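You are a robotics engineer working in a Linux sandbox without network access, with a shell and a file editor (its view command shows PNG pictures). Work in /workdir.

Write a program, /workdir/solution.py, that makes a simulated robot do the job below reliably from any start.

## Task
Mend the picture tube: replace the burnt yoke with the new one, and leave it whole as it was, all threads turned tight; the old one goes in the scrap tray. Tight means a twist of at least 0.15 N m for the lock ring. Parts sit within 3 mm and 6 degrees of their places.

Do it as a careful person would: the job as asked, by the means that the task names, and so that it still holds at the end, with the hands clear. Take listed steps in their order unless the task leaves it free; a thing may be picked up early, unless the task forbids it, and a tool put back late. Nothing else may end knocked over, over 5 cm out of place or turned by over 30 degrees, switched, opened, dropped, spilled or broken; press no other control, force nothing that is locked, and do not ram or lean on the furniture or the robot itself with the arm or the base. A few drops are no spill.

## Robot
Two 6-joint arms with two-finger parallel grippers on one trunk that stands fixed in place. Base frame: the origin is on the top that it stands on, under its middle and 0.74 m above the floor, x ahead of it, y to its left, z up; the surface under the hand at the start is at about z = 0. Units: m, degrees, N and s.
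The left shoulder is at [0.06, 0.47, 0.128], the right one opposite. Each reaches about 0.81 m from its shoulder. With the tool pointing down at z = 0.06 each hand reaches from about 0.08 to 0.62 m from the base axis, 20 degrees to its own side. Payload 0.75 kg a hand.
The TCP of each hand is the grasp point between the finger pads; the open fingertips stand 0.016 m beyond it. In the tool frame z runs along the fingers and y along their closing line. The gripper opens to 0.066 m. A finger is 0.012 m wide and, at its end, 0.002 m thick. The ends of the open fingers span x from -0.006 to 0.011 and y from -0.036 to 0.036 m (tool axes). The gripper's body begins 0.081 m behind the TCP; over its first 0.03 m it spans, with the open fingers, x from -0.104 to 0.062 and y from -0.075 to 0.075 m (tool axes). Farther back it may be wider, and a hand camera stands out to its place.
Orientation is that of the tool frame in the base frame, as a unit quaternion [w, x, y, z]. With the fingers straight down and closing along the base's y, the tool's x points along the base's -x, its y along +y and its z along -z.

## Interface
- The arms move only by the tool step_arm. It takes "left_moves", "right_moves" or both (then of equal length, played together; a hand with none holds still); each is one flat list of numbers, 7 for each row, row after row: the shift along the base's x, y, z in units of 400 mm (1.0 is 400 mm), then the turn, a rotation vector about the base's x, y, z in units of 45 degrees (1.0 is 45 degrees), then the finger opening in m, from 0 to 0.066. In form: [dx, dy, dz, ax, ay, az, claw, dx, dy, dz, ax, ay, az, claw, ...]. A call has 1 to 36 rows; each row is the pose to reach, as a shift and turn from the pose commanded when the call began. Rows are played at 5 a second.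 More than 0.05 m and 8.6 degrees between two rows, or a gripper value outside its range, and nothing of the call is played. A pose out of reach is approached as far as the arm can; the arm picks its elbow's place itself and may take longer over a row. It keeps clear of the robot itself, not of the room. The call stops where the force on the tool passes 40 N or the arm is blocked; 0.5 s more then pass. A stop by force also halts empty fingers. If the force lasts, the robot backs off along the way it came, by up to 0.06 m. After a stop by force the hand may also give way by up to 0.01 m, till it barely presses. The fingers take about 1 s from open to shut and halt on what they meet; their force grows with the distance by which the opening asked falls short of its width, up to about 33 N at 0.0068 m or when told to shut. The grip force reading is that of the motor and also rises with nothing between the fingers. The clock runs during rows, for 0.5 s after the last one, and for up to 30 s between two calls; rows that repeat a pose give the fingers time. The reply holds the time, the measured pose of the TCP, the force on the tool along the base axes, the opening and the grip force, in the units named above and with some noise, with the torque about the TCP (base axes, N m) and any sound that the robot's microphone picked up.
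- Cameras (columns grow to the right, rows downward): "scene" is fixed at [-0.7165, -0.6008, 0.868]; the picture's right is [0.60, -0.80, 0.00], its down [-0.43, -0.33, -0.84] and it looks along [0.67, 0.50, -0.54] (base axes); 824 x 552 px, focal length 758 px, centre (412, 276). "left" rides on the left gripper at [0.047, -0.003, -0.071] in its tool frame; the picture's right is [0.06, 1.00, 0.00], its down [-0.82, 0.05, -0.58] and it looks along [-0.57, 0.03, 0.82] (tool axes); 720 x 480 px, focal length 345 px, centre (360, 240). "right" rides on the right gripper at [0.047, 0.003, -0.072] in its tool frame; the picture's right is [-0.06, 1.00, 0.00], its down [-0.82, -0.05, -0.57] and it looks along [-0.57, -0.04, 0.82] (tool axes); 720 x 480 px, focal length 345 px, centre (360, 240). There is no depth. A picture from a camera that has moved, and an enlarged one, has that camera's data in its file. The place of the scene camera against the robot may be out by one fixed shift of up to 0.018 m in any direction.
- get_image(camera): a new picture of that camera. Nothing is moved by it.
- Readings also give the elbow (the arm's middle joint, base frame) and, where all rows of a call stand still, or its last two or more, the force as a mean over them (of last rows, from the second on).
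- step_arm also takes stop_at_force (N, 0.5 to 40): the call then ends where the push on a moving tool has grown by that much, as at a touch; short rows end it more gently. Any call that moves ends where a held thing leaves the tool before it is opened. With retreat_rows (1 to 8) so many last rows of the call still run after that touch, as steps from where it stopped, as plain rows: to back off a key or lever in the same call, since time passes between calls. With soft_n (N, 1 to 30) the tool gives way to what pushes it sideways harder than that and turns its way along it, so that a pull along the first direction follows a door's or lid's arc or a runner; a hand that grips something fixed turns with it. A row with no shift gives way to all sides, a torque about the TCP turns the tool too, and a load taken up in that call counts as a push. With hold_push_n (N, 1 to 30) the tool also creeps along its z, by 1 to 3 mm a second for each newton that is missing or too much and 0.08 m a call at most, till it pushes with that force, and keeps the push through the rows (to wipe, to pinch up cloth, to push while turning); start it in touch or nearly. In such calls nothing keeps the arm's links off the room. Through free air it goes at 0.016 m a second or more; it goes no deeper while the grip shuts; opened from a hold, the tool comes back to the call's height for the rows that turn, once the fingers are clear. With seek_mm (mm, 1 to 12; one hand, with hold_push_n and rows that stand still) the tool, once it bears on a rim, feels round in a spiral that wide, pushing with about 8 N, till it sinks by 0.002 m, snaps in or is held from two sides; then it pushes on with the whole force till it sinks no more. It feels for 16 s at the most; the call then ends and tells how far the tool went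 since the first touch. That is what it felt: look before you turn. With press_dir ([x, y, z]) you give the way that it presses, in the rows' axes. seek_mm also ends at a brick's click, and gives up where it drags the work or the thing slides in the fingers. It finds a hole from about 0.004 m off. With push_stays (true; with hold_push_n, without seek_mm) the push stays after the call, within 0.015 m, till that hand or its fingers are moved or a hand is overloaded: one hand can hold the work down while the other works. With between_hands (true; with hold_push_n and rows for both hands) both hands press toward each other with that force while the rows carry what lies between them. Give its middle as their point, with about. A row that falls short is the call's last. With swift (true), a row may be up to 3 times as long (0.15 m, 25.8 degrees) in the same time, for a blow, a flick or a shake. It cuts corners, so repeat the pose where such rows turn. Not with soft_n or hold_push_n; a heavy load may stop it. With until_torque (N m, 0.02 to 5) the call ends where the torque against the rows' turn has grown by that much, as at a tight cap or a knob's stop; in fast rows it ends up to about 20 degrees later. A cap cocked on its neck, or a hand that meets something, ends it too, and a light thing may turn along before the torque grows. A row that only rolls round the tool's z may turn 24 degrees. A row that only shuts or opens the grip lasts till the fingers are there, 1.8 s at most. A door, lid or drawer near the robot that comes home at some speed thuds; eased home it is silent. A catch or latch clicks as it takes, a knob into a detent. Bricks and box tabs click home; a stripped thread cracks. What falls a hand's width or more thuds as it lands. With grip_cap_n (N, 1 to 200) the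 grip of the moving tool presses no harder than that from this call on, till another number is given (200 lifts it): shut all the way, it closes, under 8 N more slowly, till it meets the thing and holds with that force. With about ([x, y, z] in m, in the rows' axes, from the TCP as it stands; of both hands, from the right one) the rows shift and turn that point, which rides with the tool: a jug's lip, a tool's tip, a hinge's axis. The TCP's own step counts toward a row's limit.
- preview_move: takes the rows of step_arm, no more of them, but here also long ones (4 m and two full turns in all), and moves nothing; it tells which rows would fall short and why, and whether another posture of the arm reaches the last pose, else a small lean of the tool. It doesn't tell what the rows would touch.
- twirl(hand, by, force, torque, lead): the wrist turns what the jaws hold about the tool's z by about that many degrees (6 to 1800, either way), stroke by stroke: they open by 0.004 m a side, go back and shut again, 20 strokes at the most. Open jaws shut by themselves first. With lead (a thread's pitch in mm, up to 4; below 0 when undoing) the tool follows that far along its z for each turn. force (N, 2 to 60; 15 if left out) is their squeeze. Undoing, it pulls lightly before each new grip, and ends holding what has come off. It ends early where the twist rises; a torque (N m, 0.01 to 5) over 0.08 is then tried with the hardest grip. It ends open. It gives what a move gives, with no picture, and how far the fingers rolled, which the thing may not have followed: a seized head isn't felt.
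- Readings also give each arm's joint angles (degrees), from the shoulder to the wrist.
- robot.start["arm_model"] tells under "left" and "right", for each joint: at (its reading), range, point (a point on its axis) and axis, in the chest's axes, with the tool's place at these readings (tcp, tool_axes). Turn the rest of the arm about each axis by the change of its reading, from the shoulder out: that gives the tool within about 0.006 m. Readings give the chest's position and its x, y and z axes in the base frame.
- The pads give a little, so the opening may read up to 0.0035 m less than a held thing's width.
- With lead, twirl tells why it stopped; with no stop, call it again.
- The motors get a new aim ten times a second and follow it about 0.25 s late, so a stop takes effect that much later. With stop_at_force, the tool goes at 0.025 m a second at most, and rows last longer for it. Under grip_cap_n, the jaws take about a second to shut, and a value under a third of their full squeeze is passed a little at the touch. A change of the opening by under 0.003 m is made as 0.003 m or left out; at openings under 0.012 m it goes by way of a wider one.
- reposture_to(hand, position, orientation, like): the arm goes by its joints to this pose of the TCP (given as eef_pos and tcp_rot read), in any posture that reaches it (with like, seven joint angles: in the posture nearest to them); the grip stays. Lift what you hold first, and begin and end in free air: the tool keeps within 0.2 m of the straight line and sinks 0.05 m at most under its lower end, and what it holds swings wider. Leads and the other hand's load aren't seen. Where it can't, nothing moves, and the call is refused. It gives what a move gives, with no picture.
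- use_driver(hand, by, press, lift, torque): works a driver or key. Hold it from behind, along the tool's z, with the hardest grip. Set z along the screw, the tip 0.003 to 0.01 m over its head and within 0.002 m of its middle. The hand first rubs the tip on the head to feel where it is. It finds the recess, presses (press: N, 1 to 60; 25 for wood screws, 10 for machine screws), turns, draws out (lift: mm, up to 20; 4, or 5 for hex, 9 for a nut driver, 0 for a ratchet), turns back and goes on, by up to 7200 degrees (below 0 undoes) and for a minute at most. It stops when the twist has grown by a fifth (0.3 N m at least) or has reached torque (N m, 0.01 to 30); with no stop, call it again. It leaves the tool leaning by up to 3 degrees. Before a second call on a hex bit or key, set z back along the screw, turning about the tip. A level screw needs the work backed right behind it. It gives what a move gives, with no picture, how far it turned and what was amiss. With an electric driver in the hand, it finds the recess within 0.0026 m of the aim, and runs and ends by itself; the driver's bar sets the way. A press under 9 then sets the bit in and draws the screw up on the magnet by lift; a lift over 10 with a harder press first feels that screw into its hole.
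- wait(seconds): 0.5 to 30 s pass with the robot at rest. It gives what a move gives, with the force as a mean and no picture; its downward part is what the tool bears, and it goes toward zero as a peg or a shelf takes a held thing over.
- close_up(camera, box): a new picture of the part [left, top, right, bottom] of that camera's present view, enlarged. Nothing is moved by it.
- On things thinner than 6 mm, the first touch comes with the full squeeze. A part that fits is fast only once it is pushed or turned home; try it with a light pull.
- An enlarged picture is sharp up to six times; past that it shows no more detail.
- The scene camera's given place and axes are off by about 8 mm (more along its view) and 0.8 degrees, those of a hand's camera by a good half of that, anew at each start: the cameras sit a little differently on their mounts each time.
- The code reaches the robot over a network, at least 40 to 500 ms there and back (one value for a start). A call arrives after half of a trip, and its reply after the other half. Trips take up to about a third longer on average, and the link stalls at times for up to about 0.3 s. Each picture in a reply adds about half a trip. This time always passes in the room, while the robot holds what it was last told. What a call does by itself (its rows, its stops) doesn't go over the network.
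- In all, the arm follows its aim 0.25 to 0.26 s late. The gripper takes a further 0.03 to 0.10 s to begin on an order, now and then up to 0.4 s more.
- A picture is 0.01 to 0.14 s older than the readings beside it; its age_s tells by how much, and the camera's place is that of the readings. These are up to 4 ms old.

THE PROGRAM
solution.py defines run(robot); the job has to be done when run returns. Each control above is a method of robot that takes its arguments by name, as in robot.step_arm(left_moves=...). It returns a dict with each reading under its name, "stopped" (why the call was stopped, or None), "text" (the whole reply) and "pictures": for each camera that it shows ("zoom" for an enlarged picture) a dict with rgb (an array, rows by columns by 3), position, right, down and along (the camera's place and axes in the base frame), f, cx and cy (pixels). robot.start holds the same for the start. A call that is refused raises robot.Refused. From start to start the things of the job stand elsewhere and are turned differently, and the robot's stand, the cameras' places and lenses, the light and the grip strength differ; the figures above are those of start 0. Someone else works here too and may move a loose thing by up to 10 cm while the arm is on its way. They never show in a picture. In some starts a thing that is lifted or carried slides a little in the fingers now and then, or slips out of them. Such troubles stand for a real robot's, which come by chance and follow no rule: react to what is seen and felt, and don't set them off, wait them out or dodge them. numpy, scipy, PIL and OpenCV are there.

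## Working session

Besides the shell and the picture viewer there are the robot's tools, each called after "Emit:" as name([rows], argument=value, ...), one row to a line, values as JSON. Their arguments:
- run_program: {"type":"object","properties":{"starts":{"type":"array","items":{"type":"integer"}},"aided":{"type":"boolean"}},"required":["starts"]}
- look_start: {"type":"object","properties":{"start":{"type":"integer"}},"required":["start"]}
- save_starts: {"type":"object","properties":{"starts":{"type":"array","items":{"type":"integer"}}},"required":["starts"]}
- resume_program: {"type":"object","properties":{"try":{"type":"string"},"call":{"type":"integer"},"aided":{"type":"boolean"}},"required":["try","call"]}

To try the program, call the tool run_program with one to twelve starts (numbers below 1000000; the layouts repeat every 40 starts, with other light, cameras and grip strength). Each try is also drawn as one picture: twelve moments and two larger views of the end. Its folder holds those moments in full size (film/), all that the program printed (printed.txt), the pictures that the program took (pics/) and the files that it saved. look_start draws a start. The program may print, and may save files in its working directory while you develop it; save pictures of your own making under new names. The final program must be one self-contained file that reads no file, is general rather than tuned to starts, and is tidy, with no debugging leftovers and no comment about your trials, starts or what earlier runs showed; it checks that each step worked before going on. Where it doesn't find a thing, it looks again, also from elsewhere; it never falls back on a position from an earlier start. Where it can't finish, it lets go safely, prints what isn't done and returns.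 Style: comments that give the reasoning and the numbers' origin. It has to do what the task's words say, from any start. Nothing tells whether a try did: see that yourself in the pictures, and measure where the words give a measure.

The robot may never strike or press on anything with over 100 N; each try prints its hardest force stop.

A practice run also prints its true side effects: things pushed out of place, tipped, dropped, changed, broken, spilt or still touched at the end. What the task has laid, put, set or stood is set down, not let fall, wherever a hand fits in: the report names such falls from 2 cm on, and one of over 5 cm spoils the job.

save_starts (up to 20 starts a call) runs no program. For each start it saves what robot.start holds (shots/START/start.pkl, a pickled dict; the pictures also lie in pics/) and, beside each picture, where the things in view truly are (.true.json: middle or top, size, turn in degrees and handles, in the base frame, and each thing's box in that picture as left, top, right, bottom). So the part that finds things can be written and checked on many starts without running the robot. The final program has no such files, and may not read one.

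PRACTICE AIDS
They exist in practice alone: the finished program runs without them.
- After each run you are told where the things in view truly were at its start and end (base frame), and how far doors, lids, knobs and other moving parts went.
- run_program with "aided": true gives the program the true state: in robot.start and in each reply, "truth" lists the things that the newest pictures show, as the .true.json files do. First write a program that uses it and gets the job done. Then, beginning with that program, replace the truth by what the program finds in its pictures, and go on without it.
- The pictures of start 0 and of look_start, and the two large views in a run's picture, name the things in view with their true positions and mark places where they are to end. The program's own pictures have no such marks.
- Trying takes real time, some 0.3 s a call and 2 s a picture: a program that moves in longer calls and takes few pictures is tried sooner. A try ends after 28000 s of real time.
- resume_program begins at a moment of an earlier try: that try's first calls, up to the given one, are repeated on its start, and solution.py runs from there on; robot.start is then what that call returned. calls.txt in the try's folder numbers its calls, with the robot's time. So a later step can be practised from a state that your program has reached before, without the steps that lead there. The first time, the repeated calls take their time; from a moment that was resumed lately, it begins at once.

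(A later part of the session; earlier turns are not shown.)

```bash
cd /workdir; cat src/p5_table.py
```

```text
# ---------------------------------------------------------------- the table

CELL = 4 * MM
TALLEST = 0.27  # the leaflet's height, which is taken for anything unknown

# The trunk and its post, and the base of an arm about its shoulder's axis.
TRUNK = [drum(50, 0, 100), drum(45, 0, 1000) - [0.03, 0, 0]]
ARM_BASE = [drum(100, 0, 30), drum(80, 0, 220)]  # with the 20 mm by which the robot holds the hand off


def hand_points(opening):
    """Points on the hand's underside, in the tool frame: the fingers, the camera, and the body with its bracket."""
    camera = [[80, y, -55] for y in (-25, 0, 25)]
    body = [[x, y, -81] for x in np.linspace(-120, 62, 8) for y in np.linspace(-75, 75, 7)]
    return np.vstack(both_fingers(FINGER_TIP + FINGER, opening) + [np.array(camera + body) * MM])


OPEN_HAND = hand_points(WIDE_OPEN)


def clears_table(T):
    """With the tool at T, are the corner of its body and its camera above the table?"""
    return apply(T, np.array([[-104, 0, -81], [80, 0, -55]]) * MM)[:, 2].min() > 0


def arm_points(arm, T):
    """Points under the open hand, the wrist and the forearm, with the tool at T."""
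    elbow, wrist = arm.elbow_and_wrist(T)
    spine = np.vstack([np.linspace(apply(T, [0, 0, -0.15]), wrist, 2), np.linspace(wrist, elbow, 8)[1:6]])
    return np.vstack([apply(T, OPEN_HAND), np.reshape(spine[:, None] + disc(35, -40, 6), (-1, 3))])


def grown(tops, mm):
    """A relief in which everything is so much wider and higher."""
    size = 2 * round(mm * MM / CELL) + 1
    tops = cv2.dilate(tops, cv2.getStructuringElement(cv2.MORPH_ELLIPSE, (size, size)))
    return tops + (tops > 0) * mm * MM


class Table:
    """A map of where the table has been seen bare."""

    def __init__(self):
        self.origin = np.array([-0.2, -0.9])
        ij = np.moveaxis(np.indices((250, 450)), 0, -1)
        self.cells = np.dstack([self.origin + ij * CELL, np.zeros(ij.shape[:2])])
        self.votes = np.zeros(ij.shape[:2])  # views that show a cell bare, less those that show it covered

    def index(self, points):
        ij = np.round((points[..., :2] - self.origin) / CELL).astype(np.int32)
        return np.clip(ij, 0, np.array(self.votes.shape) - 1)

    def at(self, values, points):
        ij = self.index(points)
        return values[ij[..., 0], ij[..., 1]]

    def room(self, taken=False):
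        """For each cell, the distance to the nearest that is taken or not known to be bare. Specks do not count."""
        bare = cv2.medianBlur((self.votes > 0).astype(np.uint8), 3) * np.logical_not(taken)
        return cv2.distanceTransform(bare, cv2.DIST_L2, 5) * CELL

    def inland(self):
        """For each cell, how far it is inside the table's edge, taken as the outline of all that is bare."""
        outline = cv2.convexHull(cv2.findNonZero((self.room() > 0.01).astype(np.uint8)))
        top = cv2.fillConvexPoly(np.zeros(self.votes.shape, np.uint8), outline, 1)
        return cv2.distanceTransform(top, cv2.DIST_L2, 5) * CELL

    def add(self, view, tube):
        """Count a view's votes. What is known to be bare, and the strip round the stand, show it the table's colour."""
        strip = apply(tube, np.vstack([screen_outline(100 + mm, 85 + mm, 8, 0) for mm in (12, 24)]))
        mask = bare_table(view, np.vstack([strip, self.cells[::3, ::3][self.room()[::3, ::3] > 0.02]]))
        if mask.any():
            pixels = view.project(self.cells)
            seen = view.inside(pixels) & (view.pick(view.silhouette(view.cover, 4), pixels) == 0)
            seen &= norm(self.cells - view.pose[:3, 3], axis=-1) < 0.7
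            self.votes += np.where(view.pick(mask, pixels), 1, -1) * seen

    def near(self, place, mm):
        return norm(self.cells[..., :2] - place[:2], axis=-1) < mm * MM

    def relief(self, things):
        """For each cell, the height of the highest of these convex solids over it."""
        tops = np.zeros(self.votes.shape)
        for points in things:
            under = np.zeros(tops.shape, np.uint8)
            cv2.fillConvexPoly(under, cv2.convexHull(self.index(points)[:, ::-1].astype(np.int32)), 1)
            faces = ConvexHull(np.vstack([points, points * [1, 1, 0] - [0, 0, MM]]), qhull_options='QJ').equations
            faces = faces[faces[:, 2] > 0.3]
            planes = -(self.cells[under > 0] @ faces[:, :3].T + faces[:, 3]) / faces[:, 2]
            tops[under > 0] = np.maximum(tops[under > 0], np.min(planes, axis=1, initial=points[:, 2].max()))
        return tops


class Surroundings:
    """What the hand has to keep clear of: the known solids, and whatever else is not bare table."""

    def __init__(self, table, things):
        self.table = table
        tops = table.relief(things)
        self.room = table.room(tops > 0)
        self.known = {mm: grown(tops, mm) for mm in (0, 6, 12, 20)}
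        # The map shows a thing larger than it is, by the table that it hides and its shadow.
        self.unknown = TALLEST * ((table.room() == 0) & (grown(tops, 30) == 0))
        self.all = np.maximum(self.known[20], grown(self.unknown, 8))

    def floor(self, T, points):
        """How high the tool must be near pose T for these points, given in its frame, to pass over everything."""
        points = apply(T, points)
        return T[2, 3] + np.max(self.table.at(self.all, points) - points[:, 2])

    def hides(self, eye, place):
        sight = np.linspace(eye, place + [0, 0, 0.02], 30)
        return np.any(self.table.at(self.known[0], sight) > sight[:, 2])

    def crowding(self, points):
        """How hemmed in these points are: 0 with room all round, about 1 with 6 mm to spare, over 8 if they touch."""
        inside = {mm: self.table.at(tops, points) > np.maximum(points[:, 2], 0) for mm, tops in self.known.items()}
        near = sum(weight * inside[mm].any() for mm, weight in ((0, 8), (6, 1), (12, 0.4), (20, 0.1)))
        # Most unknown things are low, so they matter most under the lowest points.
        unknown = np.average(self.table.at(self.unknown, points) > 0, weights=1 / (np.abs(points[:, 2]) + 0.02))
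        return near + 0.2 * inside[0].sum() + 3.5 * unknown
```

```bash
cd /workdir; sed -n 1,420p src/p6_job.py
```

```text
# ---------------------------------------------------------------- the job

ABOVE_NECK = NECK_TOP + 8  # mm: a part's foot at this height is clear of the pins
THREAD_START = 157         # mm: the lock ring's foot rests here before it is screwed down
STROKE = 300               # degrees: most of the wrist's roll, and whole flats of the lock ring
TIGHT = 0.3                # N m as read: twice what is asked, as up to 0.05 of it is the wrist's own friction
CARRY = 55                 # mm: a carried part's foot clears the tallest loose part
MOST_STEPS = 55            # the job takes 13; a slip adds 2, and standing a tumbled part up again 2 to 6
LEANS = (-55, -42, -25, -12, 0, 12, 25, 35, 45, 58)

# The tool's pose in the part's frame, the least and most opening (mm) to be expected, and whether the part
# can be fitted from this grip. The pads give, so the opening reads up to 3.5 mm less than the width.
Grip = namedtuple('Grip', 'pose least most plain')


def plain_grip(part, height, width, heading):
    """From straight above. The pads' middle is 3 mm off the wrist's axis, about which the lock ring turns."""
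    ahead = 0 if part is LOCK_RING else 3
    return Grip(upright(yaw=heading) @ hand(np.array([ahead, 0, height + TIPS]) * MM, 0), width - 5, width + 3, True)


def leaning_grips(part, pose):
    """For a part that has tumbled or is hemmed in. The fingers close level, and the hand leans about that line."""
    height, width, headings, aside = part.waists[-1 if tilt_of(pose) > 140 else 0]
    lines = np.array([pose[:3, :3] @ toward(heading + 90) for heading in headings])
    slopes = np.abs(lines[:, 2])
    for x, y, _ in lines[slopes < slopes.min() + 0.1]:
        waist = upright(apply(pose, [0, 0, height * MM]), np.degrees(np.arctan2(-x, y)))
        for lean in LEANS:
            T = waist @ frame([-np.sign(lean) * aside * MM, 0, 0]) @ leaning(lean)
            T = T @ frame(np.array([-3, 0, 7 - TIPS]) * MM)  # 7 mm up the pads, but with their tips above the table
            T = raised(T, max(0, 2.5 - (apply(T, FINGER_TIP[:3] * np.array(MM))[:, 2].min() - lowest(part, pose)) / MM))
            if clears_table(raised(T, -lowest(part, pose) / MM)):
                # A tab or the terminal block may come between the fingers as well.
                yield Grip(inv(pose) @ T, width - 6, width + 14, False)


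def stances(part, held):
    """The ways in which a part that is held so can be put down at the origin."""
    if lean_of(inv(held)) < 15:
        return [np.eye(4)]
    poses = [resting(part, leaning(lean) @ held) for lean in LEANS]
    return [pose for pose in poses if clears_table(pose @ inv(held))]


def askew(pose):
    """What speaks against letting go of a part that is tilted so. From beyond 85 degrees it may fall on its head."""
    return tilt_of(pose) / 60 + (tilt_of(pose) > 85)


def is_upright(pose):
    return tilt_of(pose) < 0.1


class Job:
    def __init__(self, robot):
        self.arms = [Arm(robot, side) for side in ('right', 'left')]
        self.table = Table()
        self.worker = self.arm = self.arms[0]  # the arm that works on the tube, and the one that is out now
        self.stack = list(OLD_STACK)           # what is on the tube, from the bottom up
        self.unsure = set()                    # those of them that have not been seen to sit right
        self.poses = {}                        # where the things on the table were last seen
        self.part = None                       # the part being handled
        self.attempt = None                    # the tool's pose for taking it or putting it down
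        self.failures = []                     # the attempts that went wrong
        self.lost = None                       # its last known pose, while it has to be looked for
        self.scrapped = False
        self.wrong_way_up = False              # the lock ring on the neck has been felt to be upside down

    # -------- getting about

    def known_solids(self, arm, without):
        """The robot's own body, the tube (its stand's plate comes last), and the things on the table."""
        things = TRUNK + [points + each.shoulder * [1, 1, 0] for each in self.arms for points in ARM_BASE]
        things += [apply(pose, points) for part, pose in self.poses.items() if part is not without
                   for points in (TRAY_SHELL if part is TRAY else solids(part.model, np.eye(4)))]
        return things if arm.tube is None else things + solids(tube_model(self.stack), arm.tube)[::-1]

    def surroundings(self, arm, without=None):
        return Surroundings(self.table, self.known_solids(arm, without))

    def masked(self, arm, view, part):
        """A view with the known things hidden, but for the stand's plate and the tray, where this part may lie."""
        things = self.known_solids(arm, without=TRAY if part is BURNT_YOKE else part)[:-1]
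        return view.behind(points for points in things if points[:, 2].max() < TALLEST)

    def go(self, arm, T):
        """The empty hand travels high. A part is carried low, so that it does not fall far if it slips.

        But it is never lowered over the tube's stand: the funnel would fling it across the table.
        """
        around, points = self.surroundings(arm), hand_points(arm.opening)
        high = not arm.load and norm(gap(T, arm.pose)[:2]) > 0.03
        if arm.load:
            points = np.vstack([points, apply(arm.held, drum(arm.load.radius, 0, arm.load.height, sides=12))])

        def floor(P):
            if not arm.load:
                return around.floor(P, points)
            over_stand = np.all(np.abs(apply(inv(arm.tube), P[:3, 3])[:2]) < [0.11, 0.095])
            return max(around.floor(P, points), (ABOVE_NECK * MM + arm.held[2, 3]) * over_stand)

        arm.travel(T, floor, TRAVEL_Z if high else 0)

    def rest(self, arm):
        self.go(arm, hand(arm.around(0.24, 0, TRAVEL_Z), 0))

    def use(self, arm):
        """Only one arm is out at a time, so that they never meet."""
        if arm is not self.arm:
            self.rest(self.arm)
            self.arm = arm
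        return arm

    def reaches_neck(self, arm):
        """Can this arm lift a yoke clear of the neck?"""
        return arm.ceiling(arm.polar(arm.tube[:3, 3])[0] + 0.02) > (ABOVE_NECK + 4 + NEW_YOKE.grips[0][0] + TIPS) * MM

    def overreach(self, arm, place):
        """By how much a place on the table is too far for the hand to point straight down there."""
        return max(0, arm.polar(place)[0] - FARTHEST, BACKMOST - place[0])

    def arm_for(self, place):
        """The arm that is best placed to go there, or None if even a leaning hand falls short."""
        arm = min(self.arms, key=lambda arm: (self.overreach(arm, place), arm is not self.arm))
        return arm if self.overreach(arm, place) < 0.06 else None

    # -------- looking round

    def look_round(self, arm, direction):
        """Six views from above, which together show the table all round this side of the arm."""
        for roll in np.arange(-150, 151, 60) * (1 if arm.roll < 0 else -1):
            self.go(arm, hand(arm.around(0.27, direction, TRAVEL_Z), direction - roll))
            yield arm.look()

    def inward(self, arm):
        """The direction from an arm's shoulder to the work in front of the robot."""
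        return -50 * np.sign(arm.shoulder[1])

    def get_bearings(self, arm):
        """Find the tube and calibrate the arm on it. Returns the views taken for that."""
        views, matches = [], []
        self.use(arm)
        for direction in self.inward(arm) * np.array([1, 1.5, 0]):
            views += self.look_round(arm, direction)
            arm.find_fingers(views[-6:])
            matches = [match for match in (search_tube(arm.place(view)) for view in views) if match]
            log('tube in', [round(m.share, 2) for m in matches])  #DEV
            if matches:
                break
        else:
            raise Trouble('the picture tube is not to be seen')
        miss = arm.calibrate(matches)
        # Near views from several sides tell the joints' offsets apart. They stay above the tube's own ground,
        # or as near to it as the arm gets.
        direction = arm.polar(arm.tube[:3, 3])[1]
        for roll, z in ((-80, 0.26), (0, 0.25), (80, 0.26), (0, 0.33)):
            place = arm.tube[:3, 3] - 0.04 * toward(direction - roll)
            while arm.ceiling(arm.polar(place)[0]) < z:
                place -= 0.01 * toward(direction)
            dx, dy, _ = arm.tube[:3, 3] - place
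            self.go(arm, hand(place + [0, 0, z], np.degrees(np.arctan2(dy, dx))))
            views.append(arm.look())
            match = Match(views[-1], TUBE.model, arm.tube, 5, 1.5, narrowing(views[-1], raised(arm.tube, 100), 8))
            match = match if match.share > 0.7 else search_tube(views[-1])
            log('near', match and round(match.share, 2))  #DEV
            if match:
                matches.append(match)
                miss = arm.calibrate(matches)
        if len(matches) < 3 or miss > 1:
            raise Trouble(f'the {arm.side} camera gives no clear view of the tube')
        arm.agree_on(self.arms[0].tube)
        self.rest(arm)
        return [arm.place(view) for view in views]

    def survey(self):
        for arm in self.arms:
            self.rest(arm)
        views = [view for arm in self.arms for view in self.get_bearings(arm)]
        for _ in range(2):  # the second round spreads from what the first has found
            for view in views:
                self.table.add(view, self.arms[0].tube)
        for part in (NEW_YOKE, TRAY):
            matches = (match for view in views for match in self.search_table(view, part))
            match = next((match for match in matches if match.share > 0.75), None)
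            self.poses[part] = level(match.pose) if match else self.find(part, self.arms)
            note('survey', part, self.poses[part])  #DEV
        # From now on the new yoke is known by its pose, and its place is bare once it has been taken.
        place = self.poses[NEW_YOKE][:3, 3]
        self.table.votes[self.table.near(place, NEW_YOKE.radius + 20)] = 1
        self.worker = min(self.arms, key=lambda arm: (not self.reaches_neck(arm), arm.polar(place)[0]))

    def search_table(self, view, part, around=None, radius=0.45):
        """Matches of a part on the table. The leaflet's drawings of it have no bare table round them."""
        matches = search(view, part, view.pose[:3, 3] if around is None else around, radius)
        room = self.table.room()
        return [match for match in matches
                if np.mean(self.table.at(room, apply(match.pose, disc(part.radius + 30, 0))) > 0) > 0.15]

    def find(self, part, arms):
        """Look for a thing all over the table, and return its pose."""
        studied = []
        for share in (1, 0, 1.6):
            for arm in arms:
                pose = self.pick_out(arm, part, self.look_round(self.use(arm), share * self.inward(arm)), studied)
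                if pose is not None:
                    return pose
        raise Trouble(f'the {part.name} is not to be found')

    def pick_out(self, arm, part, views, studied):
        """A thing's pose, if these views show it standing on the table, or a patch of its colour proves to be it."""
        around, patches = self.surroundings(arm), []
        for view in views:
            view = self.masked(arm, view, part)
            match = best_of(self.search_table(view, part))
            if match and match.share > 0.75 and self.table.at(around.known[0], match.pose[:3, 3]) == 0:
                # From afar, a part that leans on something looks upright too, and a mug's rim like the lock ring.
                pose = level(match.pose) if part is TRAY else self.study(part, match.pose[:3, 3])
                if pose is not None:
                    return pose
            if part is not TRAY:
                likely = likely_places(view, part.patch, 0.004, view.pose[:3, 3], 0.45)
                patches += [(score, place) for score, place in likely if self.arm_for(place)]

        def promise(patch):
            # Where the table was covered from the start, it is more likely something else, or a drawing.
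            score, place = patch
            near = place + disc(20, 0, 12)
            covered = (self.table.at(self.table.votes, near) < 0) & (self.table.at(around.known[0], near) == 0)
            return score - 0.6 * np.mean(covered)

        most = len(studied) + 3
        for score, place in sorted(patches, key=promise, reverse=True):
            is_new = all(norm(place - other) > 0.04 for other in studied)
            if is_new and promise((score, place)) > 0.25 and len(studied) < most:
                studied.append(place)
                log('    patch %.2f %.2f' % (score, promise((score, place))), (place * 1e3).round())  #DEV
                pose = self.study(part, place)
                if pose is not None:
                    return pose
        return None

    def study(self, part, place):
        """Look at a place closely from two sides. Returns the pose of the part if it is there, however it lies."""
        arm = self.arm_for(place)
        if arm is None:
            return None
        around, options, views = self.surroundings(arm), [], []
        for heading in range(0, 360, 30):
            for back in (0.02, 0.08, 0.14, 0.2):
                T = hand(place - back * toward(heading) + [0, 0, 0.085], heading)
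                T = at_height(T, max(T[2, 3], around.floor(T, OPEN_HAND)))
                eye = (T @ arm.mount)[:3, 3]
                if arm.reaches(T) and arm.polar(T[:3, 3])[0] > 0.19:
                    cost = norm(eye - place) + 0.3 * around.hides(eye, place) + self.failures_near(T)
                    options.append((cost, heading, T))
        if len(options) < 2:
            return None
        first = min(options, key=lambda option: option[0])
        second = min(options, key=lambda option: option[0] - 0.003 * min(abs(wrap(option[1] - first[1])), 90))
        self.use(arm)
        for _, _, self.attempt in (first, second):
            self.go(arm, self.attempt)
            views.append(self.masked(arm, arm.look(), part) if place[2] < 0.1 else arm.look())
        self.attempt = None
        pose = search_lying(views, part, place)
        # A ring's outline tells its tilt only roughly.
        if pose is None or tilt_of(pose) > (20 if part in REVERSIBLE else 7):
            return pose
        match = best_of(filter(None, (match_standing(view, part, level(pose), 4) for view in views)))
        return level(match.pose) if match and match.share > 0.75 else pose

    def see_tube(self, arm, view, unsure=None, beyond_mm=0):
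        """Correct where this arm has the tube, by a view from where it is about to work, if it is out by so much."""
        neck = np.array([0, 0, 0.17])
        for mm in (3, 10):
            match = Match(view, tube_model(self.stack, unsure), arm.tube, mm, (0.3, 0.3, 1),
                          narrowing(view, raised(arm.tube, 150), mm), pivot=apply(arm.tube, neck))
            log('    tube %.2f' % match.share, match.hits, mmdeg(gap(match.pose @ frame(neck), arm.tube @ frame(neck))))  #DEV
            if match.share > 0.6:
                if norm(apply(match.pose, neck) - apply(arm.tube, neck)) > beyond_mm * MM:
                    arm.tube = upright(apply(match.pose, neck) - neck, yaw_of(match.pose))
                return

    def see_top(self, arm, view, part):
        """The pose of a part on the neck, on top of what is under it, or None if it is not there."""
        self.see_tube(arm, view, part)
        heights = (part.seat, THREAD_START) if part is LOCK_RING else (part.seat,)
        if part is not BOARD:
            view = view.behind(solids(neck_above(part.seat + part.height + 2), arm.tube))
        matches = (match_standing(view, part, raised(arm.tube, z), 2) for z in heights)
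        match = best_of(match for match in matches
                        if match and shows_turn(match, part) and norm(gap(match.pose, arm.tube)[:2]) < 2.5 * MM)
        log('    top', part.name, match and ('%.2f' % match.share, match.hits, mmdeg(gap(match.pose, raised(arm.tube, part.seat)))))  #DEV
        return match and upright([*arm.tube[:2, 3], match.pose[2, 3]], yaw_of(match.pose))

    def see_loose(self, view, part):
        """The pose of a thing on the table: where it was last, or up to 10 cm away if someone has moved it."""
        if not is_upright(self.poses[part]):
            match = best_of(match_lying(view, part, self.poses[part], mm, 3) for mm in (0, 12))
            log('    lying', part.name, '%.2f' % match.share, match.hits, mmdeg(gap(match.pose, self.poses[part])))  #DEV
            if match.share < 0.5:
                return None
            self.poses[part] = match.pose
            return match.pose
        match = match_standing(view, part, self.poses[part])
        match = match or best_of(self.search_table(view, part, self.poses[part][:3, 3], 0.13))
        log('    loose', part.name, match and ('%.2f' % match.share, match.hits, mmdeg(gap(match.pose, self.poses[part]))))  #DEV
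        if match:
            # Of the turns that look alike, keep the one nearest to the last.
            last = yaw_of(self.poses[part])
            turned = wrap(yaw_of(match.pose) - last, part.symmetry) * shows_turn(match, part)
            self.poses[part] = upright(match.pose[:3, 3], last + turned)
        return match and self.poses[part]

    def see_load(self, arm):
        """Look how the part sits in the fingers. Returns the view, with the part as something in the way."""
        view, part = arm.look(), arm.load
        pivot = apply(arm.pose, [0, 0, TIPS * MM])
        T = arm.pose @ arm.held
        model = part.model if lean_of(inv(arm.held)) < 15 else facing(view, part, T)
        # The second fit allows for a slide of a few millimetres. It has to be clearly the better one.
        match, slid = (Match(view, model, T, mm, deg, narrowing(view, T, mm), pivot) for mm, deg in ((2, 1), (5, 5)))
        if slid.share > 0.7 and slid.hits.sum() > 1.15 * match.hits.sum():
            match = slid
        log('    load', part.name, '%.2f' % match.share, match.hits, match.tried, mmdeg(gap(match.pose, T)), 'SLID' * (match is slid))  #DEV
        if match.share > 0.5:
            arm.held = inv(arm.pose) @ match.pose
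        return view.behind(solids(part.model, arm.pose @ arm.held))

    # -------- room for the hand

    def failures_near(self, T):
        return sum(norm(gap(T, failed) / [0.03, 0.03, 0.03, 25, 25, 25]) < 1 for failed in self.failures)

    def drawback(self, arm, around, T):
        """What speaks against working with the tool at T, to which it comes along the fingers or from above."""
        poses = T, drawn_back(T, CARRY), raised(T, CARRY)
        if not all(arm.reaches(P) for P in poses):
            return np.inf
        # A leaning hand is placed less exactly. On the neck there is room all round.
        crowding = max(around.crowding(arm_points(arm, P)) for P in poses[:2]) if around else 0
        return crowding * (1 + lean_of(T) / 15) + 2 * self.failures_near(T)

    def best_grip(self, arm, part, pose):
        """The grip with the most room and the least roll, from which the part can be fitted, or else be stood up."""
        around = None if part in self.stack else self.surroundings(arm, without=part)

        def cost(grip):
            T = pose @ grip.pose
            if grip.plain:
                detour = 2 * (part not in (BURNT_YOKE, LOCK_RING) and abs(arm.roll_for(arm.tube @ grip.pose)) > 150)
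            else:
                detour = 1.5 + 1.5 * min(map(askew, stances(part, inv(grip.pose))))
            return self.drawback(arm, around, T) + detour + abs(arm.roll_for(T)) / 1800

        options = [(cost(grip) + 0.7 * rank, grip) for rank, (height, width, headings) in enumerate(part.grips)
                   for grip in (plain_grip(part, height, width, heading) for heading in headings) if is_upright(pose)]
        if around and all(cost > 1.5 for cost, _ in options):
            options += [(cost(grip), grip) for grip in leaning_grips(part, pose)]
        least, grip = min(options, key=lambda option: option[0])
        log('    grip', part.name, 'cost %.2f' % least, 'w', grip.least, 'heading %.0f' % heading_of(pose @ grip.pose), *([] if grip.plain else ['LEAN %.0f' % np.degrees(np.arcsin(-(pose @ grip.pose)[2, 0])), 'tilt %.0f' % tilt_of(pose)]))  #DEV
        if least == np.inf:
            raise Trouble(f'the {part.name} is out of reach')
        return grip

    def best_turn(self, arm, around, place):
        """The pose in which to put the held part down at a place, as upright as may be, and what speaks against it."""
        ways = stances(arm.load, arm.held)
        least = min(map(askew, ways))

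        def cost(pose):
            T = pose @ inv(arm.held)
            # With the wrist 45 degrees off its middle, the grip from the opposite side is within its range too.
            # A hand leans best at a right angle to the arm.
            roll = abs(abs(arm.roll_for(T)) - 45 - lean_of(T))
            return self.drawback(arm, around, T) + 2.5 * (askew(pose) - least) + roll / 1800

        pose = min((upright(place, yaw) @ way for way in ways for yaw in ANY_HEADING), key=cost)
        return cost(pose), pose

    def free_spot(self, arm, users):
        """A pose for the held part on bare table, which all the given arms reach."""
        cells, around = self.table.cells, self.surroundings(arm)
        fits = around.room > (arm.load.radius + 8) * MM
        for part, pose in self.poses.items():
            if part is not TRAY:
                fits &= ~self.table.near(pose[:3, 3], part.radius + 55)  # room for the open fingers
        # Room counts up to what the hand's body needs; beyond that, nearness to the tube.
        outward = cells - arm.tube[:3, 3]
        distance = norm(outward, axis=-1)
        score = np.minimum(around.room, 0.07 + 0.001 * lean_of(inv(arm.held))) - 0.15 * distance
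        # A part that falls on the funnel is flung on the way it was going, so that way should not lead to an edge.
        beyond = arm.tube[:3, 3] + np.multiply.outer([0.2, 0.3, 0.4, 0.5], outward / (distance[..., None] + MM))
        score += 0.6 * np.minimum(self.table.at(self.table.inland(), beyond), 0.15).mean(axis=0)
        farthest = FARTHEST - 0.005 if len(users) > 1 else 0.45
        for user in users:
            # Not behind the shoulder: the arm would have to pass the trunk. Rather not close to it either.
            ahead, radius = cells[..., 0] - user.shoulder[0], norm(cells[..., :2] - user.shoulder[:2], axis=-1)
            fits &= (radius > 0.19) & (radius < farthest) & (ahead > -0.08 * radius)
            score -= 0.4 * np.maximum(0.26 - radius, 0)
        score[~fits] = -np.inf
        options = [(np.inf, None)]
        while len(options) < 10 and score.max() > -np.inf and options[-1][0] > 0.2:
            place = cells[np.unravel_index(score.argmax(), score.shape)]
            options.append(self.best_turn(arm, around, place))
            score[self.table.near(place, 15 + 5 * len(options))] = -np.inf
        log('    spot', ['%.0f %.0f c%.2f' % (*p[:2, 3] * 1e3, c) for c, p in options[1:]])  #DEV
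        cost, pose = min(options, key=lambda option: option[0])
        if cost > 7:
            raise Trouble(f'there is no free place for the {arm.load.name}')
        return pose

    # -------- taking

    def height_of_load(self, arm):
        """Of the held part's foot above the tube's, in mm."""
        return ((arm.pose @ arm.held)[2, 3] - arm.tube[2, 3]) / MM
```

```bash
cd /workdir; sed -n 420,836p src/p6_job.py
```

```text
        return ((arm.pose @ arm.held)[2, 3] - arm.tube[2, 3]) / MM

    def inspect(self, arm, part, heading):
        """Look down on the tube from just above it. Returns the pose of this part on the neck, or None."""
        for turned in (0, 60):
            roll = wrap(arm.polar(arm.tube[:3, 3])[1] - heading)
            T = hand(apply(arm.tube, [0, 0, (ABOVE_NECK + 12 + TIPS) * MM]), heading + turned * np.sign(roll))
            if arm.reaches(T):
                self.go(arm, T)
                pose = self.see_top(arm, arm.look(), part)
                if pose is not None:
                    return pose
        return None

    def close_on(self, arm, part, pose, grip):
        """Shut the fingers on a part in this pose, and feel that it is as wide as it should be."""
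        arm.grip(0)
        if arm.opening / MM > grip.least + 6:
            arm.pause()  # the gripper is sometimes late
        if not grip.least < arm.opening / MM < grip.most:
            log('    width', arm.opening, grip.least)  #DEV
            raise Mishap(f'the fingers missed the {part.name}')
        arm.load, arm.held, arm.width = part, inv(arm.pose) @ pose, arm.opening
        arm.held[1, 3] = 0  # the fingers centre it between them
        self.attempt = None
        note('gripped', part, pose, arm)  #DEV

    def take_from_tube(self, arm, part):
        pose = raised(arm.tube, part.seat)
        pose = self.inspect(arm, part, heading_of(pose @ self.best_grip(arm, part, pose).pose))
        if pose is None:
            raise Mishap(f'the {part.name} is not to be seen on the neck')
        self.unsure.add(part)
        if part is LOCK_RING:
            self.unscrew(arm, pose)
        else:
            grip = self.best_grip(arm, part, pose)
            self.attempt = T = pose @ grip.pose
            self.go(arm, at_height(T, arm.pose[2, 3]))
            arm.line(T)
            arm.settle(T)
            self.close_on(arm, part, pose, grip)
        if part is BOARD and not self.follows(arm, 38):
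            raise Mishap('the neck board does not come off')
        if arm.feel(raised(arm.pose, ABOVE_NECK + 4 - self.height_of_load(arm)), 12) > 4:
            raise Mishap(f'the {part.name} sticks on the neck')
        self.stack.remove(part)
        if part is LOCK_RING and self.wrong_way_up:
            arm.held, self.wrong_way_up = turned_over(part, arm.held), False

    def take_from_table(self, arm, part):
        """Pick up a loose part. Returns the grip."""
        def stays(within_mm):
            before = self.poses[part]
            if self.see_loose(arm.look(), part) is None:
                raise Mishap(f'the {part.name} is not where it was')
            moved = gap(self.poses[part], before)
            return norm(moved[:3]) < within_mm * MM and norm(moved[3:]) < 15

        def tool(back_mm=0):
            return drawn_back(self.poses[part] @ grip.pose, back_mm)

        for _ in range(4):
            grip = self.best_grip(arm, part, self.poses[part])
            self.attempt = tool()
            self.go(arm, tool(CARRY))
            # Look from above, and again with the fingers round the part: it may be moved at any time.
            if stays(15):
                arm.settle(tool(CARRY - 5), 3)
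                arm.line(tool())
                if stays(4):
                    arm.settle(tool())
                    self.close_on(arm, part, self.poses[part], grip)
                    del self.poses[part]
                    arm.line(raised(arm.pose, CARRY))
                    return grip
                arm.line(drawn_back(arm.pose, 30))
        raise Mishap(f'the {part.name} does not stay put')

    def follows(self, arm, most_n):
        """Aim ever higher above the held part (some 4 N a millimetre), until it comes along or the pull is so hard."""
        start = arm.pose
        for mm in range(3, 22, 3):
            arm.line(raised(start, mm), 3, learn=False)
            log('    pull', mm, mmdeg(gap(arm.pose, start)), 'F', arm.force, 'w %.1f' % (arm.opening * 1e3))  #DEV
            if arm.pose[2, 3] - start[2, 3] > 2.5 * MM:
                return True
            if -arm.force[2] > most_n:
                break
        return False

    # -------- the lock ring

    def grip_lock_ring(self, arm, pose, roll):
        """Take the lock ring, which has this pose on the neck, by the flats that are nearest to this roll."""
        # One height of grip serves over the 4 mm that the ring travels.
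        middle = upright(apply(arm.tube, [0, 0, (LOCK_RING.seat + THREAD_START) / 2 * MM]), yaw_of(pose))
        height, width, headings = LOCK_RING.grips[0]
        grip = min((plain_grip(LOCK_RING, height, width, heading) for heading in headings),
                   key=lambda grip: abs(arm.roll_for(middle @ grip.pose) - roll))
        T = middle @ grip.pose
        arm.grip(0.05)
        arm.spin(arm.roll - arm.roll_for(T))
        arm.line(T)
        arm.settle(T)
        self.close_on(arm, LOCK_RING, middle, grip)

    def unscrew(self, arm, pose):
        """Turn the lock ring back stroke by stroke, until it follows a light pull. Its thread has three turns."""
        for _ in range(8):
            self.grip_lock_ring(arm, pose, STROKE / 2)
            arm.line(raised(arm.pose, 1.5), learn=False)  # lean upward, so that the arm goes with the thread
            arm.spin(STROKE)
            log('    stroke', mmdeg(gap(arm.pose @ arm.held, arm.tube)), 'F', arm.force, 'M', arm.torque)  #DEV
            if self.follows(arm, 7):
                return
            pose = level(arm.pose @ arm.held)
        raise Mishap('the lock ring does not come off')

    def tighten(self, arm, pose):
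        """Screw the lock ring down stroke by stroke until its twist rises, then pull it tight slowly."""
        for _ in range(9):
            self.grip_lock_ring(arm, pose, -STROKE / 2)
            arm.line(raised(arm.pose, -2.5), learn=False)  # press, so that the thread takes
            arm.spin(-STROKE, 12, until_torque=0.12)
            log('    stroke', mmdeg(gap(arm.pose @ arm.held, arm.tube)), 'F', arm.force, 'M', arm.torque)  #DEV
            if arm.stopped:
                self.grip_lock_ring(arm, level(arm.pose @ arm.held), 0)
                twists = [0]
                while len(twists) < 25 and np.mean(twists[-2:]) < TIGHT:
                    arm.spin(-2)
                    twists.append(arm.torque[2])
                log('    twists', np.array(twists))  #DEV
                note('tight', LOCK_RING, arm.pose @ arm.held, arm)  #DEV
                # A weak grip slips before TIGHT; it will do if the twist has stayed well over what is asked.
                if np.mean(twists[-2:]) >= TIGHT or np.median(twists[-7:]) > 0.22:
                    return self.let_go(arm)
            pose = level(arm.pose @ arm.held)
        # It has spun on the rings without taking the thread, and may have dragged them round.
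        self.unsure.update(RINGS)
        self.wrong_way_up = True
        raise Mishap('the lock ring does not come tight')

    # -------- putting

    def hover(self, arm, pose):
        """Carry the held part to above this pose, and look."""
        self.attempt = pose @ inv(arm.held)
        self.go(arm, raised(self.attempt, CARRY))
        return self.see_load(arm)

    def let_go(self, arm):
        arm.relax()
        arm.grip(WIDE_OPEN)

    def set_down(self, arm, pose):
        """Lower the held part to this pose until it bears on something, let go, and see that it is there."""
        part, T = arm.load, pose @ inv(arm.held)
        # The table's height is known to 5 mm, so a touch 10 mm sooner or later is not the table.
        if arm.feel(raised(T, 8), 12) < 4:
            arm.feel(raised(T, -12), 3)
        touch = gap(arm.pose, T)[2] / MM
        # If it has touched early at another place too, it is the part that has slid down in the fingers.
        arm.balked = touch > 10 and not arm.balked
        if arm.balked or touch < -10:
            self.table.votes[self.table.near(pose[:3, 3], part.radius)] = -1
            raise Mishap(f'there is no bare table under the {part.name}')
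        self.poses[part] = level(arm.pose @ arm.held) if is_upright(pose) else arm.pose @ arm.held
        self.let_go(arm)
        self.attempt = None
        arm.line(drawn_back(arm.pose, 30))
        # Out of a leaning hand it topples, and has to be looked at from above.
        if lean_of(T) > 15 or not is_upright(pose) or self.see_loose(arm.look(), part) is None:
            self.lost = self.poses[part]
        note('set down', part, self.poses[part], arm)  #DEV

    def park(self, arm, users):
        pose = self.free_spot(arm, users)
        self.hover(arm, pose)
        self.set_down(arm, pose)

    def scrap(self, arm):
        for _ in range(3):
            tray = self.poses[TRAY]
            place = tray[:3, 3] * [1, 1, 0] + [0, 0, TRAY_FLOOR * MM]
            pose = self.best_turn(arm, self.surroundings(arm), place)[1]
            if self.see_loose(self.hover(arm, pose), TRAY) is None:
                self.park(arm, [arm])
                del self.poses[TRAY]
                self.poses[TRAY] = self.find(TRAY, self.arms)
                return
            if norm(gap(self.poses[TRAY], tray)[:2]) < 0.012:
                self.set_down(arm, pose)
                self.scrapped = self.in_tray(BURNT_YOKE)
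                return
        raise Mishap('the scrap tray does not stay put')

    def in_tray(self, part):
        if part not in self.poses:
            return False
        return np.all(np.abs(apply(inv(self.poses[TRAY]) @ self.poses[part], part.middle)) < 0.04)

    def put_away(self, arm):
        """Get the held part out of the hand: to the tray, or to where the arm that needs it next can reach it."""
        if arm.load is not BURNT_YOKE:
            self.park(arm, {arm, self.worker})
        elif not self.overreach(arm, self.poses[TRAY][:3, 3]):
            self.scrap(arm)
        else:
            self.park(arm, self.arms)

    def fit(self, arm):
        """Slide the held part down the neck, make it fast, and see that it sits right."""
        part = arm.load
        turns = sorted(range(0, 360, part.symmetry), key=lambda yaw: abs(wrap(yaw)))
        yaw = next((yaw for yaw in turns if abs(arm.roll_for(arm.tube @ upright(yaw=yaw) @ inv(arm.held))) < 155), 0)

        def tool(z):
            return arm.tube @ upright([0, 0, z * MM], yaw) @ inv(arm.held)

        self.see_load(arm)  # it shows best against the bare table
        self.go(arm, tool(ABOVE_NECK + 8))
        # The part hides the neck now, so this view is less exact than the last one with an empty hand.
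        self.see_tube(arm, self.see_load(arm), beyond_mm=2.5)
        if lean_of(tool(0)) > 8:
            raise Mishap(f'the {part.name} has tilted in the fingers')
        arm.line(tool(ABOVE_NECK), 8)
        arm.settle(tool(ABOVE_NECK - 3), 0.8)
        note('over neck', part, arm.pose @ arm.held, arm)  #DEV
        rest = THREAD_START if part is LOCK_RING else part.seat
        # Short steps until the bore has passed the glass's shoulder at 170 mm, and again near the seat.
        for z, step_mm in ((max(165, rest + 4), 4), (rest + 4, 10), (rest - 3, 3)):
            held_up = self.height_of_load(arm) > z + 2 and arm.feel(tool(z), step_mm) > 2
            if held_up and self.height_of_load(arm) > rest + 3:
                raise Mishap(f'the {part.name} does not go onto the neck')
        self.stack.append(part)
        self.unsure.add(part)
        if part is BOARD:
            self.push_home(arm)
        felt = self.height_of_load(arm)
        self.let_go(arm)
        note('fitted', part, raised(arm.tube, part.seat), arm)  #DEV
        pose = self.inspect(arm, part, heading_of(arm.pose))
        if part is LOCK_RING and pose is not None:
            # Upside down, after a fall, it looks the same, but sinks to its seat without taking the thread.
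            log('    lock ring felt %.1f seen %.1f' % (felt, gap(pose, arm.tube)[2] / MM))  #DEV
            self.wrong_way_up = felt + gap(pose, arm.tube)[2] / MM < THREAD_START + LOCK_RING.seat
            if self.wrong_way_up:
                raise Mishap('the lock ring is upside down')
            self.tighten(arm, pose)
            pose = self.check_rings(arm)
        if not self.sits_right(arm, part, pose):
            raise Mishap(f'the {part.name} does not sit right')
        self.unsure.remove(part)

    def push_home(self, arm):
        """Aim below the board, lower each time, until it snaps onto its pins."""
        start = arm.pose
        for mm in range(3, 20, 2):
            arm.line(raised(start, -mm), 3, learn=False)
            log('    push', mm, mmdeg(gap(arm.pose, start)), 'F', arm.force, 'w %.1f' % (arm.opening * 1e3))  #DEV
            if arm.heard_a_click():
                return
        raise Mishap('the neck board does not snap home')

    def sits_right(self, arm, part, pose):
        """Well within the 3 mm and 6 degrees that the task allows. The lock ring's turn is set by its thread."""
        if pose is None:
            return False
        off = gap(pose, raised(arm.tube, part.seat))
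        return abs(off[2]) < 2 * MM and (part is LOCK_RING or abs(wrap(off[5], part.symmetry)) < 4)

    def check_rings(self, arm):
        """The lock ring's pose. It can drag the ring under it round as it comes tight, so look at that one too."""
        headings = yaw_of(arm.tube) + np.array([90, 270])  # from these both of its tabs show
        pose = self.inspect(arm, LOCK_RING, min(headings, key=lambda h: abs(arm.roll_for(hand(arm.tube[:3, 3], h)))))
        ring = RINGS[-1]
        over_it = solids(LOCK_RING.model, raised(arm.tube, LOCK_RING.seat)) + solids(neck_above(165), arm.tube)
        view = arm.look().behind(over_it)
        match = match_standing(view, ring, raised(arm.tube, ring.seat), 2)
        log('    under', match and ('%.2f' % match.share, match.hits, mmdeg(gap(match.pose, raised(arm.tube, ring.seat)))))  #DEV
        if match and not self.sits_right(arm, ring, match.pose):
            self.unsure.add(ring)
        return pose

    # -------- the steps

    def parts_done(self):
        """How many parts, from the bottom up, are as they are to stay."""
        right = [have is want and have not in self.unsure for have, want in zip(self.stack, NEW_STACK)]
        return (right + [False]).index(False)

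    def undone(self):
        left = [f'the {part.name} is not fitted' for part in NEW_STACK[self.parts_done():]]
        return left if self.scrapped else left + ['the burnt yoke is not in the scrap tray']

    def step(self):
        """Do the next thing that the state of the work asks for. After a mishap the same rules pick up the thread."""
        done = self.parts_done()
        if self.lost is not None:
            self.track_down(self.arm, self.part)
        elif self.arm.load:
            self.put_away(self.arm)
        elif len(self.stack) > done:
            self.part = self.stack[-1]
            # The burnt yoke goes straight to the tray if one arm reaches both.
            arm = next((arm for arm in self.arms if self.part is BURNT_YOKE and self.reaches_neck(arm)
                        and not self.overreach(arm, self.poses[TRAY][:3, 3])), self.worker)
            log('=== off', self.part.name, arm.side)  #DEV
            self.take_from_tube(self.use(arm), self.part)
            self.put_away(arm)
        else:
            self.part = NEW_STACK[done] if done < len(NEW_STACK) else BURNT_YOKE
            goal = self.poses[TRAY] if self.part is BURNT_YOKE else self.worker.tube
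            arm = min(self.arms, key=lambda arm: (self.overreach(arm, self.poses[self.part][:3, 3]),
                                                  self.overreach(arm, goal[:3, 3]) > 0, arm is not self.worker))
            log('=== on', self.part.name, arm.side)  #DEV
            grip = self.take_from_table(self.use(arm), self.part)
            if grip.plain and arm is self.worker and self.part is not BURNT_YOKE:
                self.fit(arm)
            else:
                self.put_away(arm)

    def get_clear(self):
        """After a mishap: leave a part that is on the neck there, keep hold of any other, and bring the hand up."""
        arm = self.arm
        arm.pause()
        on_neck = arm.load and norm(gap(arm.pose, arm.tube)[:2]) < 0.02 and self.height_of_load(arm) < ABOVE_NECK
        if arm.load and not arm.holds():
            # If the fingers have shut on something, it is the neck, or else the part in some other place.
            arm.load, arm.width = None if on_neck or arm.is_empty() else arm.load, arm.opening
        if arm.load in self.stack:
            arm.feel(raised(arm.pose, min(-1, arm.load.seat - self.height_of_load(arm))), 6)
            arm.load = None
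        if arm.load is None:
            if self.lost is None and self.part is not None:
                self.lost = self.poses.get(self.part, arm.pose @ arm.held)
            self.let_go(arm)
        elif on_neck:
            arm.feel(raised(arm.pose, ABOVE_NECK + 4 - self.height_of_load(arm)), 12)
        arm.line(raised(arm.pose, 20))
        arm.line(arm.aloft(arm.pose))

    def track_down(self, arm, part):
        """Find out where a part has got to: on the neck, near the hand, or elsewhere on the table."""
        log('=== track', part.name)  #DEV
        near, pose = apply(self.lost, part.middle) * [1, 1, 0], None
        if norm(near - arm.tube[:3, 3]) < 0.08 or part in self.stack:
            if part not in self.stack:
                self.stack.append(part)
            self.unsure.add(part)
            if self.inspect(arm, part, arm.polar(arm.tube[:3, 3])[1]) is None:
                self.stack.remove(part)
                pose = self.study(part, apply(arm.tube, [0, 0, 0.16]))  # it may hang askew on the pins
        self.poses.pop(part, None)
        if part not in self.stack:
            if pose is None and self.table.at(self.surroundings(arm).known[0], near) < 0.02:
                pose = self.study(part, near)
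            if pose is None:
                radius, direction = self.use(arm).polar(near)
                self.go(arm, arm.aloft(hand(arm.around(np.clip(radius - 0.08, 0.2, 0.45), direction, 0), direction)))
                views = chain([arm.look()], self.look_round(arm, np.clip(direction, -75, 75)))
                pose = self.pick_out(arm, part, views, [])
            if pose is None:
                pose = self.find(part, sorted(self.arms, key=lambda other: other is not arm))
            # Only for the lock ring does it matter which side is up. That is taken to be as it last was.
            up = self.lost[:3, 2] if part is LOCK_RING else [0, 0, 1]
            self.poses[part] = turned_over(part, pose) if part in REVERSIBLE and pose[:3, 2] @ up < 0 else pose
        if part is BURNT_YOKE:
            # Having dropped into the tray, it is still to be set down there, unless it lies too awkwardly to be taken.
            self.scrapped = self.in_tray(part) and (self.scrapped or not is_upright(self.poses[part]))
        note('tracked', part, self.poses.get(part), arm)  #DEV
        self.lost = None

    def work(self):
        if not restore(self):  #DEV
            self.survey()  #DEV
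        #FINAL self.survey()
        clear = True
        for _ in range(MOST_STEPS):
            checkpoint(self)  #DEV
            try:
                if not clear:
                    self.get_clear()
                    clear = True
                self.step()
            except Mishap as mishap:
                log('!!!', mishap)  #DEV
                note('mishap', self.part, None, self.arm)  #DEV
                print(f'Trying again: {mishap}.')
                if self.attempt is not None:
                    self.failures.append(self.attempt)
                self.attempt, clear = None, False
            if clear and self.lost is None and not self.undone():
                return
        raise Trouble('too much has gone wrong')

    def finish(self):
        """Leave nothing in the hand and the hands clear of the work."""
        if self.undone():
            self.get_clear()
            if self.arm.load:
                self.park(self.arm, [self.arm])
        self.rest(self.arm)


def run(robot):
    robot = Spy(robot)  #DEV
    job = JOB[0] = Job(robot)  #DEV
    #FINAL job = Job(robot)
    for stage in (job.work, job.finish):
        try:
            stage()
        except Exception as trouble:  # whatever went wrong, the hand is still to be emptied and drawn back
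            log('GIVE UP', traceback.format_exc())  #DEV
            print(f'Giving up: {trouble}.')
    print('Not done: ' + '; '.join(job.undone()) + '.' if job.undone() else 'The picture tube is mended.')
```

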